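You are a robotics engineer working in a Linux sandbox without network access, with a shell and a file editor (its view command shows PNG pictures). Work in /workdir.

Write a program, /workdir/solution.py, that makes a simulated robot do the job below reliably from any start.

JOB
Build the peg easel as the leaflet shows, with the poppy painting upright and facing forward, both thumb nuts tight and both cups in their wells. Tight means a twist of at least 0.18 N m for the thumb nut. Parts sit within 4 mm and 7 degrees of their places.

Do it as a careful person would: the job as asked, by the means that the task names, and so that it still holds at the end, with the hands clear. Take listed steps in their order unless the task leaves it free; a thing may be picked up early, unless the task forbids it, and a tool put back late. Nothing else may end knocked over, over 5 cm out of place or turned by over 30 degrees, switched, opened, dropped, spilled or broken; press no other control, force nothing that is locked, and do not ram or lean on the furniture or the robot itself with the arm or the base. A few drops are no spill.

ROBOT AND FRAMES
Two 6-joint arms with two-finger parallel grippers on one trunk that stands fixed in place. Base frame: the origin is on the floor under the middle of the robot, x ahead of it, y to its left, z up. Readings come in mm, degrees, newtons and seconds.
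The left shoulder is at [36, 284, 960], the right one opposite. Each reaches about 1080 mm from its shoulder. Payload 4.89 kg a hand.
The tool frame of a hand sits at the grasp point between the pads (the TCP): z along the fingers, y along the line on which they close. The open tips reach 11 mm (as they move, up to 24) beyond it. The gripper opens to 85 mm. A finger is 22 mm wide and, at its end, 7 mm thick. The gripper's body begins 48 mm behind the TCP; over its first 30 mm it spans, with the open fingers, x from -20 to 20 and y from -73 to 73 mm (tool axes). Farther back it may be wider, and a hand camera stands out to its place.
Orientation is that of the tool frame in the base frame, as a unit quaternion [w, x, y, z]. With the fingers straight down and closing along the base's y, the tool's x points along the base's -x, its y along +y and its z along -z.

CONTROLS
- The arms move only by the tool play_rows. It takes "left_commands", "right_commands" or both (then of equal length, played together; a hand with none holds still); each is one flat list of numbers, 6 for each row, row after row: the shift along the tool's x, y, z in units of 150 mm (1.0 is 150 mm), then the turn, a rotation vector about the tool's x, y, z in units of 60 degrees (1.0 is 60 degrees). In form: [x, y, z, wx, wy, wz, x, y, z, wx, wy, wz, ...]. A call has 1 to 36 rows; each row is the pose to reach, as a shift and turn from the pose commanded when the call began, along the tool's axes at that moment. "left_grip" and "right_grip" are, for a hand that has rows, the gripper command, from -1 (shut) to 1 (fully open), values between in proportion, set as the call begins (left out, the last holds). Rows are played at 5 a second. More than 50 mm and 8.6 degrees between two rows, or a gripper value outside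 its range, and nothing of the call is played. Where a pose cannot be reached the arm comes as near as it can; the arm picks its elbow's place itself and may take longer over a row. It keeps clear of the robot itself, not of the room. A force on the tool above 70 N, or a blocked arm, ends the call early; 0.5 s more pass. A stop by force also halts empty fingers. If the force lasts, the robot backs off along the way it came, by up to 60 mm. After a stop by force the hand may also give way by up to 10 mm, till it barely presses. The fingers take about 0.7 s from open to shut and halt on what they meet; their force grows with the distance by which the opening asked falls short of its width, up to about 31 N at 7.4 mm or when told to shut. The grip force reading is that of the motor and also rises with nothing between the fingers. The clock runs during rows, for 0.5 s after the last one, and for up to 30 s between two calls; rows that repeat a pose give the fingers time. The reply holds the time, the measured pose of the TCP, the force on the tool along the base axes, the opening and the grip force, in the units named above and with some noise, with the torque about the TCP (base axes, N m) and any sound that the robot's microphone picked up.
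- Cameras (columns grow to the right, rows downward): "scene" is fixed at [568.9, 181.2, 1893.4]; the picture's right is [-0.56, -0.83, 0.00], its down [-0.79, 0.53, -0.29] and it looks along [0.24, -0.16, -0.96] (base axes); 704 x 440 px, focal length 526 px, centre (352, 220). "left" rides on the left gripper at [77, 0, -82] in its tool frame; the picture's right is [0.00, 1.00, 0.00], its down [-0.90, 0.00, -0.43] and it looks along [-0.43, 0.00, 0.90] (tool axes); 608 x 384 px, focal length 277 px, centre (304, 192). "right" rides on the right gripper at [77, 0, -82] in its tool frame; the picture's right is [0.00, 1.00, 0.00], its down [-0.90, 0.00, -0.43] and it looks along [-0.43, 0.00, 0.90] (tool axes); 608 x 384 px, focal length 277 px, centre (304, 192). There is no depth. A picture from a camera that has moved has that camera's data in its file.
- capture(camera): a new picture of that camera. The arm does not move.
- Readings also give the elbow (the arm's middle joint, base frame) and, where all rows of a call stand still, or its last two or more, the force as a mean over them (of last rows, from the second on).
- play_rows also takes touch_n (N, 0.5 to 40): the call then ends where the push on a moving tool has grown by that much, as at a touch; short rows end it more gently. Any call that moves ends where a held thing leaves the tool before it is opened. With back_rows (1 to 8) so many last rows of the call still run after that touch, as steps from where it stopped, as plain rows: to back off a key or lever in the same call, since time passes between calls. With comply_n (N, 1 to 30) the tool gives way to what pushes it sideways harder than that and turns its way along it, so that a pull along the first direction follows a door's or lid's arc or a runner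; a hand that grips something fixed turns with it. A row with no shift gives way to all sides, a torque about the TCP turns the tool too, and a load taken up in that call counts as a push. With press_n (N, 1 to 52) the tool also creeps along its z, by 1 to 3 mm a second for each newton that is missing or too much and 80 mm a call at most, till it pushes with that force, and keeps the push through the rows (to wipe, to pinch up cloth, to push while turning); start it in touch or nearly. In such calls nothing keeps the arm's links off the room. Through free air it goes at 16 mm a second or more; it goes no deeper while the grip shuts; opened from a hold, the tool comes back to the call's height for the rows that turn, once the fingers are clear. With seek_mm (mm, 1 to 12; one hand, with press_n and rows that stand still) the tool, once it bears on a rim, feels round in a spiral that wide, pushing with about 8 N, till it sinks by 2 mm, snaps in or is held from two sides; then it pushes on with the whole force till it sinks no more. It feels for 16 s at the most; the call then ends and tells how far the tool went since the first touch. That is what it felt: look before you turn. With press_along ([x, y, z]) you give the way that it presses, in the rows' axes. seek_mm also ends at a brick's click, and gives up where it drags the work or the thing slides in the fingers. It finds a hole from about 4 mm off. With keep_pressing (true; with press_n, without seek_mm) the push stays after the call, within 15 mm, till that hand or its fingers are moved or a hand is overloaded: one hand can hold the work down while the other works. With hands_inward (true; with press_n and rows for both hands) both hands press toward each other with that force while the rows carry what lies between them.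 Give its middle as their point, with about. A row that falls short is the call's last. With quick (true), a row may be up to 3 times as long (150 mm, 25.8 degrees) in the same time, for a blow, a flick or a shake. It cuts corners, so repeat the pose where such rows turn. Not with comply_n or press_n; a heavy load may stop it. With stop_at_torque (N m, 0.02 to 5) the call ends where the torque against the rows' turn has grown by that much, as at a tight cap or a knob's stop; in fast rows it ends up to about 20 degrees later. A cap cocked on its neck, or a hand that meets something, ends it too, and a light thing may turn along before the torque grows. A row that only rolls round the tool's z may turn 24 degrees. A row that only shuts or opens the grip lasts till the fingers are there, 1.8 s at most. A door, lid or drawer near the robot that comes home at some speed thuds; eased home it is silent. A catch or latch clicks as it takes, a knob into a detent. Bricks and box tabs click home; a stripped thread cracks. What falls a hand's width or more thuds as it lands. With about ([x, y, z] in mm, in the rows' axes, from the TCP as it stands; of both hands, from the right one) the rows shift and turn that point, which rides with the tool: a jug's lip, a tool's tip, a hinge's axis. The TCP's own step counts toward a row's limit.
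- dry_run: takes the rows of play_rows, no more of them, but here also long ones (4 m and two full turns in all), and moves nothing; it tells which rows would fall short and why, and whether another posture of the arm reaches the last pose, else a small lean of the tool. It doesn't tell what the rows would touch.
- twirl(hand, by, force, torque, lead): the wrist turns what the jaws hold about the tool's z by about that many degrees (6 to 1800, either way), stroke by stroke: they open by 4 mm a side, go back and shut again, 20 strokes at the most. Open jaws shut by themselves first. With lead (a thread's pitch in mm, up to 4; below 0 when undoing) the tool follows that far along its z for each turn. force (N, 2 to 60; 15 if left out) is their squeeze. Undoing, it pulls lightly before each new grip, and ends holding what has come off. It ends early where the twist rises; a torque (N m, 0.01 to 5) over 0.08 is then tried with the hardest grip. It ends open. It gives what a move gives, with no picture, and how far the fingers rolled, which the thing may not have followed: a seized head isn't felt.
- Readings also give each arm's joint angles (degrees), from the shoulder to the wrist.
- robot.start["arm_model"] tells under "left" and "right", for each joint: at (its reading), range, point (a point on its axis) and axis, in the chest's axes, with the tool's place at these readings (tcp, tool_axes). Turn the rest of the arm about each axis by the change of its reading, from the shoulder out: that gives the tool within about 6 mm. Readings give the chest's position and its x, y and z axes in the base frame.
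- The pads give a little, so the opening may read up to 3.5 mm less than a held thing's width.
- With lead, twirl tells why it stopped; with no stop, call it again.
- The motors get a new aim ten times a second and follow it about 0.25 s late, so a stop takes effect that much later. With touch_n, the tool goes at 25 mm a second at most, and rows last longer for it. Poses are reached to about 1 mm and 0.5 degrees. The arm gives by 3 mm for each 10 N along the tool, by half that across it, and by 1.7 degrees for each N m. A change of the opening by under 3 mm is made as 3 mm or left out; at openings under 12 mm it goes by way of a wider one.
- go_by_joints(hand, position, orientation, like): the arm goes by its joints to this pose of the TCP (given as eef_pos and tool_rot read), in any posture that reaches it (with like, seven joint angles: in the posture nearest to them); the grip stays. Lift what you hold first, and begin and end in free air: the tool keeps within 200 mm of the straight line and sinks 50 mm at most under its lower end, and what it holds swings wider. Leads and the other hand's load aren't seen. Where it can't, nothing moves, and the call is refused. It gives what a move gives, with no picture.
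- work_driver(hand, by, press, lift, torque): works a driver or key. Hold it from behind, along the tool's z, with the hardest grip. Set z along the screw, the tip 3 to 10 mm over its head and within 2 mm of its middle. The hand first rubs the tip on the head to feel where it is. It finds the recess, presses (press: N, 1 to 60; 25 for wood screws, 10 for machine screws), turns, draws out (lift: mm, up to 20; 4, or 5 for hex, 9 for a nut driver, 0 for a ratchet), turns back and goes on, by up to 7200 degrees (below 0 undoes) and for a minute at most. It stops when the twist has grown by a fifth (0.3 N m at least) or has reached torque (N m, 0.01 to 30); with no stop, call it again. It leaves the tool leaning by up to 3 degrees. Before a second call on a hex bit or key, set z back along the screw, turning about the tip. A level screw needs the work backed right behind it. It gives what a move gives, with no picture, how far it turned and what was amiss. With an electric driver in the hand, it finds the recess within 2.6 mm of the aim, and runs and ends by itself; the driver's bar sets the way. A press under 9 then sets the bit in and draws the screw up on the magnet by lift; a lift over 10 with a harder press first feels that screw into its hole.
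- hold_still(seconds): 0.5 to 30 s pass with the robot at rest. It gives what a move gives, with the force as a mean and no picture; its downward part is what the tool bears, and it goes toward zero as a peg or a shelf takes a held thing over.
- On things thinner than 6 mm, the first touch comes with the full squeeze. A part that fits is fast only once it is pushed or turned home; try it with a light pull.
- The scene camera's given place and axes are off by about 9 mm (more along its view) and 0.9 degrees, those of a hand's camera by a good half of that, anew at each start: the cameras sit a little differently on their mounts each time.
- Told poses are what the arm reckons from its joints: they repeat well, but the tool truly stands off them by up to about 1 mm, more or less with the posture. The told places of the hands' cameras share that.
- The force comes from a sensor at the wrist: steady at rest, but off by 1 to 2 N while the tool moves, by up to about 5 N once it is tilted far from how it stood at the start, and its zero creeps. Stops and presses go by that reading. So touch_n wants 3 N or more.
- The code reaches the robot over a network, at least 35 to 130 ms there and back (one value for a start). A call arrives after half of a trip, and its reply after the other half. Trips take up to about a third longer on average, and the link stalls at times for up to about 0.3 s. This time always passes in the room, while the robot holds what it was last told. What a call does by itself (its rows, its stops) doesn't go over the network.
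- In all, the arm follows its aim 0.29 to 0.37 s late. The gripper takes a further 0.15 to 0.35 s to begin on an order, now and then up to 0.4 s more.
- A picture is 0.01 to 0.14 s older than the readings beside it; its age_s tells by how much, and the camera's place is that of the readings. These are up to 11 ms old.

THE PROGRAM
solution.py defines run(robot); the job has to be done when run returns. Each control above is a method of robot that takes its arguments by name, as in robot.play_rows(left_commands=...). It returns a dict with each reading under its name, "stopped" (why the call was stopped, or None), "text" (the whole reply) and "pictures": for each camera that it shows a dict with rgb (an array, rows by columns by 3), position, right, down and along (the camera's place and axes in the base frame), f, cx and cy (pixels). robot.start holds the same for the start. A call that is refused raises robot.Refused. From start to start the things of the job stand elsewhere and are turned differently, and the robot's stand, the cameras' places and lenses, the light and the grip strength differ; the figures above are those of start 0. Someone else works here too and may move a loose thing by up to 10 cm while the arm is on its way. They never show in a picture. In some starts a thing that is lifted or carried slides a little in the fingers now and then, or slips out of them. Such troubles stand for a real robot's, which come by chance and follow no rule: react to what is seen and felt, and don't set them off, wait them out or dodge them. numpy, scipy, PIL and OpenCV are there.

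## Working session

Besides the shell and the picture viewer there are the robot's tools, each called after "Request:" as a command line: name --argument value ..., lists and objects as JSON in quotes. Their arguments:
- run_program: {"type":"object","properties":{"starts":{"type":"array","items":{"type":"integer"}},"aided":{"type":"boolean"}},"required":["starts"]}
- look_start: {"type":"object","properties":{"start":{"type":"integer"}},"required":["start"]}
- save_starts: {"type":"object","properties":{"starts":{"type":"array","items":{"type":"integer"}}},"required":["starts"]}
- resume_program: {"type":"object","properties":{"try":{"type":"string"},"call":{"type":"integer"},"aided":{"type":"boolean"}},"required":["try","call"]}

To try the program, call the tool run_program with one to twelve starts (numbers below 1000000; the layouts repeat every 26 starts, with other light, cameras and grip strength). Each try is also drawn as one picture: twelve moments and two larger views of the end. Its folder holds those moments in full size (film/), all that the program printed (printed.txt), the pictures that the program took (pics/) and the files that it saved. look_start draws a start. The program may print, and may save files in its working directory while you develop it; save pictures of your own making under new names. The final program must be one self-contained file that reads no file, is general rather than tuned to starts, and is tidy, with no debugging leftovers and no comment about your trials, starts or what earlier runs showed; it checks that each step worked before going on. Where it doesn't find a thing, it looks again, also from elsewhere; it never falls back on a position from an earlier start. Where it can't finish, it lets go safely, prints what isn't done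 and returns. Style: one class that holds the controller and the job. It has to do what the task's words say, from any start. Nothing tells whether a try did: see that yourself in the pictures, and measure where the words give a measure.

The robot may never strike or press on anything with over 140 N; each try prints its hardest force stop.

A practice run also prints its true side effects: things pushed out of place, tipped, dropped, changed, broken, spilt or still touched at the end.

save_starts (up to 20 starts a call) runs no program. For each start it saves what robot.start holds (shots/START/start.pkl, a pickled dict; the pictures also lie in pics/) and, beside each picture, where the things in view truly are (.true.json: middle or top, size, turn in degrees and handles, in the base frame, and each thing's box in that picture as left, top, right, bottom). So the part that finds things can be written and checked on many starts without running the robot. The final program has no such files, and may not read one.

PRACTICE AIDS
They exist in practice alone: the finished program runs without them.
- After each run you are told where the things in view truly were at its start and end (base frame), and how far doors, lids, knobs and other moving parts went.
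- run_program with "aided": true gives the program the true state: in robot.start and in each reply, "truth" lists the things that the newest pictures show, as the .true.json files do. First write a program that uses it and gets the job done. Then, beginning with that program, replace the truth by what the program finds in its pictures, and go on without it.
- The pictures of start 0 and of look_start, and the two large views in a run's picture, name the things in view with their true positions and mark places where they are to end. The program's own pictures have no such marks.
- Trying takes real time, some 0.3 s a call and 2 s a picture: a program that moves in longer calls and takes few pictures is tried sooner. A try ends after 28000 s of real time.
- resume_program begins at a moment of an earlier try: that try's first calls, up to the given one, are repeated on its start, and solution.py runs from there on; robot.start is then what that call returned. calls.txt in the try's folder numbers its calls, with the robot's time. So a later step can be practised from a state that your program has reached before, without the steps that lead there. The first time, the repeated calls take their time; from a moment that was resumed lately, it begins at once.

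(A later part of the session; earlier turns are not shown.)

```bash
cd /workdir; cat src/10_head.py src/20_arm.py
```

```text
"""Builds the peg easel of the leaflet with two arms, their hand cameras and their force sensors.

Lengths are in mm, angles in degrees, poses are 4 x 4 matrices. The base is first set with its front
to the robot, for the uprights and the pegs, and then turned round, so that its top leans into reach.
Parts are found by fitting the edges of their models to the pictures.
"""
from contextlib import contextmanager
from functools import lru_cache
from itertools import dropwhile, islice, product
from types import SimpleNamespace as Record

import cv2
import numpy as np
from scipy.sparse.csgraph import dijkstra
from scipy.spatial.transform import Rotation

EYE = np.eye(4)
UP = np.array([0.0, 0.0, 1.0])
SIDES = {"left": 1, "right": -1}
OTHER = {"left": "right", "right": "left"}


# ---------------------------------------------------------------- poses

def shift(x=0.0, y=0.0, z=0.0):
    pose = np.eye(4)
    pose[:3, 3] = x, y, z
    return pose


def spin(vector):
    pose = np.eye(4)
    pose[:3, :3] = Rotation.from_rotvec(np.radians(vector)).as_matrix()
    return pose


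def turn(axis, degrees):
    return spin(np.eye(3)["xyz".index(axis)] * degrees)


def twist(vector):
    return shift(*vector[:3]) @ spin(vector[3:])


def untwist(pose):
    return np.r_[pose[:3, 3], np.degrees(Rotation.from_matrix(pose[:3, :3]).as_rotvec())]


def inverse(pose):
    return np.linalg.inv(pose)


def carry(pose, points):
    return np.asarray(points, float) @ pose[:3, :3].T + pose[:3, 3]


def length(vectors):
    return np.linalg.norm(vectors, axis=-1)


def unit(vectors):
    vectors = np.asarray(vectors, float)
    return vectors / np.maximum(length(vectors), 1e-9)[..., None]


def frame(origin, z, y):
    """The pose at origin with this z axis, and its y axis as near to y as can be."""
    pose = np.eye(4)
    z = unit(z)
    x = unit(np.cross(y, z))
    pose[:3] = np.c_[x, np.cross(z, x), z, origin]
    return pose


def angle(a, b):
    return np.degrees(np.arccos(np.clip(unit(a) @ unit(b), -1, 1)))


def apart(a, b):
    """Distance and angle between two poses."""
    step = untwist(inverse(a) @ b)
    return length(step[:3]), length(step[3:])


DOWN = turn("y", 180)


# ---------------------------------------------------------------- solids

def box(low, high, place=EYE):
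    low, high = np.array(low, float), np.array(high, float)
    return place @ shift(*(low + high) / 2), (high - low) / 2


def rod(bottom, top, radius, place=EYE):
    return place @ shift(z=(bottom + top) / 2), np.array([radius, radius, (top - bottom) / 2])


def dots(points):
    """Points as balls: rows of centre and radius."""
    return np.c_[points, np.zeros(len(points))]


def ring(radius, count):
    """Points, tangents and outward normals of a circle about z."""
    a = (np.arange(count) + 0.5) * 2 * np.pi / count
    out = np.c_[np.cos(a), np.sin(a), 0 * a]
    return out * radius, np.cross(UP, out), out


def round_hole(place, diameter):
    points, tangents, out = ring(diameter / 2, 12 if diameter < 20 else 28)
    return carry(place, points), tangents @ place[:3, :3].T, -out @ place[:3, :3].T, place[:3, 2]


def square_hole(place, width, depth):
    points, tangents = [], []
    for quarter, (half, off) in enumerate([(width / 2, depth / 2), (depth / 2, width / 2)] * 2):
        side = place @ turn("z", 90 * quarter)
        points.append(carry(side, [[t * half, -off, 0] for t in (-0.7, -0.25, 0.25, 0.7)]))
        tangents.append(np.tile(side[:3, 0], (4, 1)))
    points, tangents = np.vstack(points), np.vstack(tangents)
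    return points, tangents, np.cross(place[:3, 2], tangents), place[:3, 2]


def box_edges(place, half):
    """Rows of point, tangent, both face normals and both face widths along the edges of a box."""
    rows = []
    for k in range(3):
        i, j = (k + 1) % 3, (k + 2) % 3
        count = int(np.clip(half[k] / 2, 3, 44))
        for a, b in ((-1, -1), (-1, 1), (1, -1), (1, 1)):
            for t in (np.arange(count) + 0.5) / count * 2 - 1:
                point = np.zeros(3)
                point[[k, i, j]] = t * (half[k] - 1), a * half[i], b * half[j]
                rows.append(np.r_[carry(place, point), place[:3, k], a * place[:3, i], b * place[:3, j],
                                  2 * half[j], 2 * half[i]])
    return np.array(rows)


def rod_edges(place, half, eye):
    """The same rows for the rims of a rod and for its sides as seen from eye."""
    radius, height = half[0], half[2]
    points, tangents, out = ring(radius, 24 if radius > 5 else 8)
    sizes = np.tile([2 * height, 2 * radius], (len(out), 1))
    rows = [np.c_[points + s * height * UP, tangents, out, 0 * out + s * UP, sizes] for s in (-1, 1)]
    eye = carry(inverse(place), eye)
    if length(eye[:2]) > radius * 1.05:
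        for s in (-1, 1):
            a = np.arctan2(eye[1], eye[0]) + s * np.arccos(radius / length(eye[:2]))
            side = np.array([np.cos(a), np.sin(a), 0])
            to_eye = unit(eye * [1, 1, 0] - radius * side)
            rows += [np.r_[radius * side + z * UP, UP, side + to_eye, side - to_eye, 99, 99][None]
                     for z in np.linspace(1.5 - height, height - 1.5, int(0.8 * height)) if height > 2.5]
    rows = np.vstack(rows)
    rows[:, :12] = (rows[:, :12].reshape(-1, 4, 3) @ place[:3, :3].T).reshape(-1, 12)
    rows[:, :3] += place[:3, 3]
    return rows


def crossing(points, eye, place, half, is_rod=False):
    """At which shares of their way to eye the points enter a solid and leave it."""
    back = inverse(place)
    start = carry(back, points)
    way = carry(back, eye) - start
    way[np.abs(way) < 1e-9] = 1e-9
    a, b = (-half - start) / way, (half - start) / way
    enter, leave = np.minimum(a, b).max(1), np.maximum(a, b).min(1)
    if is_rod:
        square = (way[:, :2] ** 2).sum(1)
        middle = -(start[:, :2] * way[:, :2]).sum(1) / square
        chord = np.sqrt(np.maximum(middle ** 2 - ((start[:, :2] ** 2).sum(1) - half[0] ** 2) / square, 0))
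        enter, leave = np.maximum(enter, middle - chord), np.minimum(leave, middle + chord)
    return np.maximum(enter, 0), np.minimum(leave, 1)


def hidden(points, eye, place, half, is_rod=False):
    """Which points the solid hides from eye."""
    return np.less(*crossing(points, eye, place, half - 0.25, is_rod))


def gleaming(points, eye, up):
    """Which points are hidden by a cup where it looks grey: in its mouth and where it mirrors what is above."""
    enter, leave = crossing(points, eye, *CUP.solids[0])
    surface, sight = points + leave[:, None] * (eye - points), unit(points - eye)
    normals = np.where(np.abs(surface[:, 2:] - 15) > 14.9, UP, unit(surface * [1, 1, 0]))
    mirrored = sight - 2 * (sight * normals).sum(1)[:, None] * normals
    return (enter < leave) & ((surface[:, 2] > 29.9) | ((mirrored * up).sum(1) > 0))


def distances(points, place, half, is_rod=False):
    """Distances from a solid's surface, negative inside."""
    local = np.abs((points - place[:3, 3]) @ place[:3, :3])
    over = np.stack([length(local[..., :2]) - half[0], local[..., 2] - half[2]], -1) if is_rod else local - half
    return length(np.maximum(over, 0)) + np.minimum(over.max(-1), 0)


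def resting(attitude, cloud, middle):
    """The pose in this attitude that has middle over the origin and the lowest point of cloud at height 0."""
    return shift(*-carry(attitude, middle)[:2], -carry(attitude, cloud)[:, 2].min()) @ attitude


def shape(name, boxes=(), rods=(), holes=(), rests=(EYE,), lays=(), twins=(EYE,), colour="wood", enough=0.68):
    """A model: its solids, the edges that a picture shows, how it may be found lying (best first), how else
    it can be laid and its equivalent poses."""
    edges, cloud = [np.zeros((0, 14))], []
    for k, (place, half) in enumerate(boxes):
        rows = box_edges(place, half)
        for other in list(boxes[:k]) + list(boxes[k + 1:]):
            rows = rows[distances(rows[:, :3], *other) > 0.3]
        edges.append(rows)
        cloud += [rows[::3, :3], carry(place, half * (np.indices((2, 2, 2)).reshape(3, -1).T * 2 - 1))]
    for place, half in rods:
        cloud += [carry(place, ring(half[0], 12)[0] + z * half[2] * UP) for z in (-1, 0, 1)]
    cloud = np.vstack(cloud)
    middle = (cloud.min(0) + cloud.max(0)) / 2
    rests, lays = ([resting(attitude, cloud, middle) for attitude in group] for group in (rests, [rests[0], *lays]))
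    return Record(name=name, boxes=boxes, rods=rods, holes=holes, edges=np.vstack(edges), cloud=cloud, middle=middle,
                  radius=length(cloud - middle).max(), rests=rests, lays=lays, twins=twins, colour=colour,
                  round=not boxes, solids=[(*s, False) for s in boxes] + [(*s, True) for s in rods], grasps=[],
                  enough=enough)


def outline(model, eye, focal):
    """Points, tangents, outward directions and kinds (0 crease, 1 silhouette, 2 hole) of the visible edges."""
    rows = np.vstack([model.edges] + [rod_edges(place, half, eye) for place, half in model.rods])
    is_open = model is CUP and unit(eye - 30 * UP)[2] > 0.3
    rows = rows[rows[:, 2] < 23] if is_open else rows
    sight = eye - rows[:, :3]
    facing = np.c_[(sight * rows[:, 6:9]).sum(1), (sight * rows[:, 9:12]).sum(1)]
    pixels = focal * facing * rows[:, 12:] / (sight ** 2).sum(1)[:, None]
    seen = (facing > 0).any(1) & ~((facing > 0).all(1) & (pixels.min(1) < 2.5))
    rows, facing = rows[seen], facing[seen]
    parts = [(rows[:, :3], rows[:, 3:6], rows[:, 6:9] + rows[:, 9:12], 1 - (facing > 0).all(1))]
    for points, tangents, out, normal in model.holes:
        if unit(eye - points[0]) @ normal > 0.3:
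            parts.append((points, tangents, out, np.full(len(points), 2)))
    points, tangents, out, kinds = (np.concatenate(p) for p in zip(*parts))
    seen = ~np.any([hidden(points, eye, *solid) for solid in model.solids], axis=0)
    if model is CUP:
        points[kinds < 2, :2] *= 0.962 + 0.0028 * points[kinds < 2, 2:]
    if is_open:
        floor, along, outward = ring(15.45, 28)
        inside = length((floor + (eye - floor) * 29 / (eye[2] - 1))[:, :2]) < 14.5
        seen = np.r_[seen & ((kinds == 2) | (inside.sum() < 9)), inside]
        parts = (points, tangents, out, kinds), (floor + UP, along, outward, np.zeros(len(floor), int))
        points, tangents, out, kinds = (np.concatenate(p) for p in zip(*parts))
    return points[seen], tangents[seen], out[seen], kinds[seen]


# ---------------------------------------------------------------- the hand

LENS = frame([76.6, 0, -81.6], [-0.4302, 0, 0.9027], [-0.9027, 0, -0.4302])
SIGHT = frame([0, 0, 12], [0, 0, 12] - LENS[:3, 3], [0, 1, 0])
COMPLIANCE = np.array([0.15, 0.15, 0.3])


def tip(gap):
    """How far the fingertips reach beyond the TCP at this opening."""
    return np.sqrt(57.15 ** 2 - (gap / 2 - 6) ** 2) - 33.15


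@lru_cache(maxsize=None)
def hand_balls(gap):
    """Rows of centre and radius of balls that fill the hand, in the tool frame."""
    y, z = gap / 2, tip(gap)
    knuckle = -68 - 20 * (gap / 85) ** 2
    finger = [(x, y + 3.5, z - d, 3.5) for x in (-7.5, 0, 7.5) for d in (3.5, 11, 19, 27, 34)]
    finger += [(x, y + t, z, 0) for x in (-11, 11) for t in (0, 7)]
    finger += [(x, y + 7.5, z - d, 6) for x in (-5, 5) for d in (13, 23, 33)]
    finger += [(x, y + 10, z - 48, 11) for x in (-9, 9)] + [(x, y / 2 + 11, z / 2 - 65, 11) for x in (-9, 9)]
    finger += [(0, y + 23, z - 52, 13), (0, y / 2 + 40, (z - 52 + knuckle) / 2, 14), (0, 56, knuckle, 14),
               (0, 13, -68, 21), (0, 22, -88, 22), (84, 7, -98, 19)]
    finger = np.array(finger, float)
    body = [(0, 0, -d, 42) for d in (122, 148, 175, 205)] + [(0, 0, -242, 64), (0, 0, -265, 62),
                                                             (-44, 0, -102, 25), (55, 0, -115, 10)]
    return np.vstack([finger, finger * [1, -1, 1, 1], body])


def span(gap):
    """Points in the space between the fingers, in the tool frame."""
    return np.array([(0, y * gap, tip(gap) - d) for y in (-0.3, -0.1, 0.1, 0.3) for d in (6, 22, 38)])


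# Shares of the shoulder, the elbow and the wrist's three corners in a ball's centre, and its radius.
ARM_BALLS = np.array([(1 - t, t, -1, 1, 0, 100) for t in (0.3, 0.5, 0.7, 0.85, 1)]
                     + [(0, 1 - t, t, 0, 0, min(102 - 48 * t, 92)) for t in np.linspace(0, 1, 10)]
                     + [(0, 0, 1 - t, t, 0, 66) for t in (-0.2, 0.3, 0.65, 1)]
                     + [(0, 0, 0, 1 - t, t, 64) for t in (-0.25, 0.5)])


def finger_mask(gap, lens, picture):
    """Where a hand's picture shows its own fingers."""
    y, z = gap / 2, tip(gap)
    pieces = [[(11.5, y - 0.3, z + 0.5), (11.5, y + 8, z + 0.5), (11.5, y - 0.3, z - 38), (11.5, y + 8, z - 38)],
              [(11, y + 2, z - 6), (11, y + 14, z - 6), (11, y + 2, z - 45), (11, y + 16, z - 45)],
              [(20, y + 1, z - 38), (20, y + 18, z - 38), (20, 2, -70), (20, 22, -70)],
              [(15, y + 8, z - 38), (15, y + 33, z - 43), (15, 70, -72), (15, y + 8, z - 60)]]
    mask = np.zeros(picture.rgb.shape[:2], np.uint8)
    for piece in pieces:
        corners = np.vstack([piece, np.array(piece) * [-1, 1, 1]])
        for side in (1, -1):
            pixels = project(picture, lens, corners * [1, side, 1])[0]
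            cv2.fillConvexPoly(mask, cv2.convexHull(np.int32(np.round(pixels))), 1)
    return mask


def pinch(point, tilt, width, place=EYE, cost=0.0):
    """Both grasps whose fingertips end at point, closing along y and leaning by tilt from -z, in the axes of place."""
    tool = place @ shift(*point) @ turn("y", 180 + tilt) @ shift(z=-tip(width))
    return [Record(pose=tool @ turn("z", roll), width=width, cost=cost) for roll in (0, 180)]


def pinches(place, width, depth, spots, tilts):
    """Grasps on a bar along place's x whose top is at place; spots and tilts map values to their costs."""
    grasps = []
    for spot, spot_cost in spots.items():
        for tilt, tilt_cost in tilts.items():
            sin = np.sin(np.radians(tilt))
            point = [spot - min(depth, 20) / 2 * sin, 0, 11 * abs(sin) - depth]
            grasps += pinch(point, tilt, width, place, spot_cost + tilt_cost)
    return grasps


def leaning(*tilts, each=0.03):
    return {sign * tilt: each * tilt for tilt in tilts for sign in (1, -1)}


# ---------------------------------------------------------------- the kit

LEAN = 12.0
MAST = shift(0, 14.6, 55) @ turn("x", -LEAN)
FOOTPRINT = np.array([110.0, 103.0, 300.0])
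SOCKET_DEPTH = 36.0
UPRIGHT_DEPTH, PEG_HEAD = 16.0, 17.4
BOARD_THICKNESS = 6.0
TABLE_COLOUR = np.array([163.0, 177.0, 173.0])
THREAD_LENGTH, THREAD_PITCH = 7.0, 1.0
NUT_TORQUE = 0.27
PEG_OPENING, NUT_OPENING, LEDGE_OPENING = 13, 34, 68
STROKE = 167.0
EASY_REACH, FULL_REACH = 800.0, 830.0
STEEP, LEVEL = (45, 60, 72), (65, 80, 90)
ALL_ROUND = [turn("z", a) for a in range(0, 360, 15)]
ON_END = [turn("y", 90), turn("y", -90)]

BASE = shape(
    "base",
    [box((-110, -19, -44.5), (110, 19, 0), MAST), box((-110, -102.5, 16), (110, -54.5, 30))]
< truncated lines 350-512 >
... arm.fore - span - 3, -99.0)

    def skeleton(self, side, joints):
        """The tool's poses at these joint angles, and the ends of the arm's links."""
        arm, sign = self.links[side], SIDES[side]
        heading, shoulder, elbow, pitch, swing, roll = np.radians(joints).T[..., None]
        ahead = np.cos(heading) * [1, 0, 0] - sign * np.sin(heading) * [0, 1, 0]
        across = np.cos(heading) * [0, 1, 0] + sign * np.sin(heading) * [1, 0, 0]
        upper, fore, link, normal = (np.sin(a) * ahead + np.cos(a) * UP for a in (
            shoulder, shoulder + elbow, shoulder + elbow - pitch + np.pi / 2, shoulder + elbow - pitch + np.pi))
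        bend = arm.root + arm.upper * upper
        end = bend + arm.fore * fore
        knuckle = end + arm.offset * across
        z = np.sin(swing) * normal - sign * np.cos(swing) * across
        out = np.cos(swing) * normal + sign * np.sin(swing) * across
        x, y = -np.cos(roll) * link - np.sin(roll) * out, sign * (np.cos(roll) * out - np.sin(roll) * link)
        poses = np.tile(EYE, z.shape[:-1] + (1, 1))
        poses[..., :3, :] = np.stack([x, y, z, knuckle + arm.wrist * link + arm.hand * z], -1)
        return poses, np.stack([arm.root + 0 * bend, bend, end, knuckle, knuckle + arm.wrist * link], -2)

    def arm_balls(self, side, pose):
        """Balls that fill the arm behind the hand."""
        ends = self.skeleton(side, self.solve_joints(side, pose)[0])[1]
        return np.c_[ARM_BALLS[:, :5] @ ends, ARM_BALLS[:, 5] + self.berth]

    # ------------------------------------------------------------ readings and calls

    def tool(self, side):
        pose = shift(*self.reading[side + "_eef_pos"])
        pose[:3, :3] = Rotation.from_quat(np.roll(self.reading[side + "_tool_rot"], -1)).as_matrix()
        return pose

    def gap(self, side):
        return float(np.clip(self.reading[side + "_finger_gap"], 0, 85))

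    def force(self, side):
        return np.array(self.reading[side + "_force"], float)

    def call(self, control, **arguments):
        try:
            reply = getattr(self.robot, control)(**arguments)
        except self.robot.Refused as refusal:
            raise Setback(f"{control} was refused: {refusal}") from None
        self.reading.update(reply)
        for side, thing in self.held.items():
            if thing:
                thing.pose = self.tool(side) @ thing.grip
        return reply

    def play(self, side, poses, gap=None, **options):
        """Plays tool poses as rows, in as many calls as it takes; tells why it stopped, if it did."""
        poses = list(poses)
        if gap is not None:
            options[side + "_grip"] = float(np.clip(gap / 42.5 - 1, -1, 1))
        while poses:
            rows = np.array([untwist(inverse(self.aim[side]) @ pose) for pose in poses[:36]])
            too_far = np.flatnonzero(length(rows[:, 3:]) > 100)
            rows = rows[:too_far[0]] if len(too_far) else rows
            commands = (rows / [150, 150, 150, 60, 60, 60]).ravel().tolist()
            reply = self.call("play_rows", **{side + "_commands": commands}, **options)
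            self.aim[side], poses = poses[len(rows) - 1], poses[len(rows):]
            short = "out of reach" in reply["text"] and max(apart(self.tool(side), self.aim[side])) > 2
            stopped = reply["stopped"]
            if "leant on" in reply["text"]:
                stopped, self.berth = "it leant on something", min(self.berth + 6, 18)
            if stopped or short or "press_n" in options or "comply_n" in options:
                self.aim[side] = self.tool(side)
            if stopped:
                return stopped
            if short:
                raise Setback(f"the {side} hand fell short of its goal")
        return None

    def line(self, side, goal, step=25.0, **options):
        """Moves the tool straight to goal, by step mm a row."""
        self.make_way(side, [goal])
        start = self.aim[side]
        way = untwist(inverse(start) @ goal)
        count = int(np.ceil(max(length(way[:3]) / step, length(way[3:]) / min(step / 3, 6), 0.5)))
        return self.play(side, [start @ twist(way * (k + 1) / count) for k in range(count)], **options)

    def ease(self, side, free):
        """Takes the push off a tool that has given way under it; free is the force that it read without a push."""
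        tool = self.tool(side)
        push = (self.force(side) - free) @ tool[:3, :3]
        self.aim[side] = tool
        if length(push) > 4:
            self.aim[side] = tool @ shift(*-push * COMPLIANCE)
            self.play(side, [tool] * 2)
            self.aim[side] = self.tool(side)

    def set_gap(self, side, gap):
        if gap == 0 or abs(gap - self.gap(side)) > 3:
            self.play(side, [self.aim[side]] * 2, gap)

    # ------------------------------------------------------------ clearance and free moves

    def body(self, side, pose, gap, load=None):
        """Balls that fill an arm with its tool at pose, and points of its load (a model and its grip)."""
        hand = hand_balls(round(gap))
        balls = [np.c_[carry(pose, hand[:, :3]), hand[:, 3]], self.arm_balls(side, pose)]
        if load:
            balls.append(dots(carry(pose @ load[1], load[0])))
        return np.vstack(balls)

    def load(self, side):
        thing = self.held[side]
        return thing and (carry(inverse(thing.pose), self.cloud(thing)), thing.grip)

    def family(self, thing):
        """A thing with all that is mounted on it."""
        return [thing] + [t for t in self.things if t.seat is not None and thing.model is BASE]

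    def cloud(self, thing):
        return np.vstack([carry(self.where(t), t.model.cloud) for t in self.family(thing)])

    def where(self, thing):
        return thing.pose if thing.seat is None else self.base.pose @ thing.seat

    def room(self, balls, without=(), ground=1):
        """The least distance of balls from the things, the leaflet and (times ground) the table and its boards."""
        centres, radii = balls[:, :3], balls[:, 3]
        height = centres[:, 2] - self.table.height
        before = np.maximum(self.table.near - centres[:, 0], 0) if self.table.near else 0
        least = ground * (np.where(before > 0, np.hypot(np.maximum(height, 0), before), height) - radii).min()
        if self.table.far:
            behind = (self.table.far + 0.55 * height - centres[:, 0]) * 0.87 - radii
            least = min(least, np.maximum(behind, height - 290 - radii).min())
        return self.room_among(balls, without, least, ground)

    def room_among(self, balls, without, least=50.0, ground=1):
        """The least distance of balls from the things, if it is under least."""
        centres, radii = balls[:, :3], balls[:, 3]
        for thing in self.things:
            if any(thing is t for t in without):
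                continue
            pose = self.where(thing)
            near = length(centres - carry(pose, thing.model.middle)) - radii - thing.model.radius < least
            if near.any():
                for place, half, is_rod in thing.model.solids:
                    gap = (distances(centres[near], pose @ place, half, is_rod) - radii[near]).min()
                    least = min(least, gap * (ground if thing.model is BOARD else 1))
        return least

    def other_arm(self, side, pose=None):
        """Balls for the other arm and its load, where it is or with its tool at pose."""
        other = OTHER[side]
        balls = self.body(other, self.aim[other] if pose is None else pose, self.gap(other), self.load(other))
        return balls[(balls[:, 3] > 10) | (np.arange(len(balls)) % 4 == 0)]

    def between(self, balls, other):
        """The least distance between the balls of two arms."""
        some = balls[(balls[:, 3] > 10) | (np.arange(len(balls)) % 4 == 0)]
        return (length(some[:, None, :3] - other[:, :3]) - some[:, 3:] - other[:, 3]).min()

    def free_room(self, side, pose, other, gap=None):
        """The clearance from everything else of an arm and what it holds, or the space between its empty fingers."""
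        thing, gap = self.held[side], self.gap(side) if gap is None else gap
        balls = self.body(side, pose, gap, self.load(side) or (span(gap), EYE))
        return min(self.between(balls, other) - 15, self.room(balls, self.family(thing) if thing else ()))

    def arm_room(self, side, poses):
        """How far an arm stays from the other one with its tool at these poses."""
        other = self.other_arm(side)
        return min(self.between(self.body(side, pose, self.gap(side), self.load(side)), other) for pose in poses)

    def make_way(self, side, poses):
        """Sends the other arm aside if this one would come too near to it at one of these poses."""
        if self.arm_room(side, poses) < 10 and not self.park(OTHER[side]) and self.arm_room(side, poses) < 0:
            raise Setback("the arms block each other")

    def joint_leg(self, side, a, b, step):
        """Tool poses from joints a to joints b, easing in and out."""
        rough = self.skeleton(side, np.linspace(a, b, 9))[0]
        shifts = length(np.diff(rough[:, :3, 3], axis=0))
        turns = np.degrees(np.arccos(np.clip(((rough[1:, :3, :3] * rough[:-1, :3, :3]).sum((1, 2)) - 1) / 2, -1, 1)))
        count = int(np.ceil(8 * max(shifts.max() / step, turns.max() / min(step / 5, 7), 1 / 8)))
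        speeds = np.r_[0.35, 0.7, np.ones(count - 1), 0.7, 0.35]
        return self.skeleton(side, a + np.outer(np.cumsum(speeds) / speeds.sum(), b - a))[0]

    def corners(self, side, start, goal):
        """Poses by way of which the tool might get round what stands between start and goal."""
        a, b = self.solve_joints(side, [start, goal])[0]
        poses = [shift(z=h) @ pose @ shift(x, 0, -z) for pose in (start, goal)
                 for x, z, h in ((0, 45, 0), (0, 100, 0), (0, 90, 80), (50, 70, 0))]
        middles = list(self.skeleton(side, np.linspace(a, b, 5)[1:-1])[0])
        rests = [self.rest_pose(side) @ turn("z", roll) for roll in (0, 90, -90)]
        for pose in [start, goal] + middles + rests:
            inward = unit((self.links[side].root - pose[:3, 3]) * [1, 1, 0])
            moves = (50, 0), (120, 0), (200, 0), (280, 0), (110, 70), (200, 70), (290, 70), (260, 160), (40, 150)
            poses += [shift(*h * UP + d * inward) @ pose for h, d in moves]
        return poses

    def route(self, side, goal, margin=6):
        """Joint angles of the corners of a clear way to goal, or None. A load keeps low and over the table."""
        start, other, thing = self.aim[side], self.other_arm(side), self.held[side]
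        ends = [self.free_room(side, pose, other) for pose in (start, goal)]
        if self.solve_joints(side, goal)[1] < 0 or ends[1] < 0:
            return None

        def is_clear(pose):
            gone = length(pose[:3, 3] - [start[:3, 3], goal[:3, 3]])
            wanted = min(margin, *(0.8 * np.minimum(ends, 15) - 1 + margin / 130 * gone + 0.2 * np.minimum(ends, 0)))
            return self.free_room(side, pose, other) >= wanted

        def is_open(a, b):
            poses = self.joint_leg(side, a, b, 22)
            return all(is_clear(poses[k]) for k in sorted(range(len(poses)), key=lambda k: -((k + 1) & -(k + 1))))

        joints = self.solve_joints(side, [start, goal])[0]
        if is_open(*joints):
            return joints
        poses = self.corners(side, start, goal)
        spares = self.solve_joints(side, poses)[1]
        poses = [start, goal] + [pose for pose, spare in zip(poses, spares) if spare > 0 and is_clear(pose)]
        joints = self.solve_joints(side, poses)[0]
        costs = length((joints[:, None] - joints) * [1, 1, 0.6, 0.4, 0.4, 0.3]) + 4
        if thing:
            x, _, z = np.array([carry(pose @ thing.grip, thing.model.middle) for pose in poses]).T
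            costs += np.clip(self.table.near + 50 - x, 0, 60) + 0.03 * (z - self.table.height)
        tried = set()
        while len(tried) < 300:
            before = dijkstra(costs, indices=0, return_predecessors=True)[1]
            if before[1] < 0:
                return None
            way = [1]
            while way[0]:
                way.insert(0, before[way[0]])
            for leg in [leg for leg in zip(way, way[1:]) if leg not in tried]:
                tried.add(leg)
                if not is_open(*joints[list(leg)]):
                    costs[leg] = np.inf
                    break
            else:
                return joints[way]
        return None

    def travel(self, side, goal, gap=None):
        """Takes the tool to goal by a clear way, sending the other arm aside if need be."""
        if gap is not None and gap < self.gap(side):
            self.set_gap(side, gap)
            if self.gap(side) > gap + 5:
                self.draw_back(side, 85)
                raise Setback("something stands between the fingers")
        for margin, aside in ((20, False), (20, not self.held[OTHER[side]]), (6, False), (6, True)):
            if aside:
                self.park_other(side)
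            way = self.route(side, goal, margin)
            if way is not None:
                break
        else:
            raise Setback(f"no clear way for the {side} hand")
        self.follow(side, way)
        if gap is not None:
            self.set_gap(side, gap)

    def follow(self, side, way):
        """Moves an arm through the corners of a route."""
        for a, b in zip(way, way[1:]):
            self.trail.append((side, self.aim[side]))
            stopped = self.play(side, self.joint_leg(side, a, b, 28 if self.held[side] else 42))
            if stopped:
                raise Setback(f"the {side} arm was stopped: {stopped}")
            miss = apart(self.tool(side), self.aim[side])[0]
            if miss > 2:
                meant, self.aim[side] = self.aim[side], self.tool(side)
                if miss > 15 or self.line(side, meant, step=8):
                    raise Setback(f"the {side} hand fell short of its goal")

    def rest_pose(self, side):
        return shift(500, 470 * SIDES[side], self.table.height + 300) @ DOWN

    def park(self, side):
        """Takes an arm aside; tells whether it is there."""
        goal = self.rest_pose(side)
        if apart(self.aim[side], goal)[0] < 12:
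            return True
        for margin in (20, 6):
            way = self.route(side, goal, margin)
            if way is not None:
                self.follow(side, way)
                return True
        return False

    def park_other(self, side):
        """Takes the other arm aside; if this one is in the way it goes first, or both go back the way they came."""
        for hand, pose in [(side, self.rest_pose(side))] + self.trail[:-17:-1]:
            if self.park(OTHER[side]):
                return
            way = self.route(hand, pose)
            if way is not None:
                self.follow(hand, way)
        raise Setback("the arms block each other")
```

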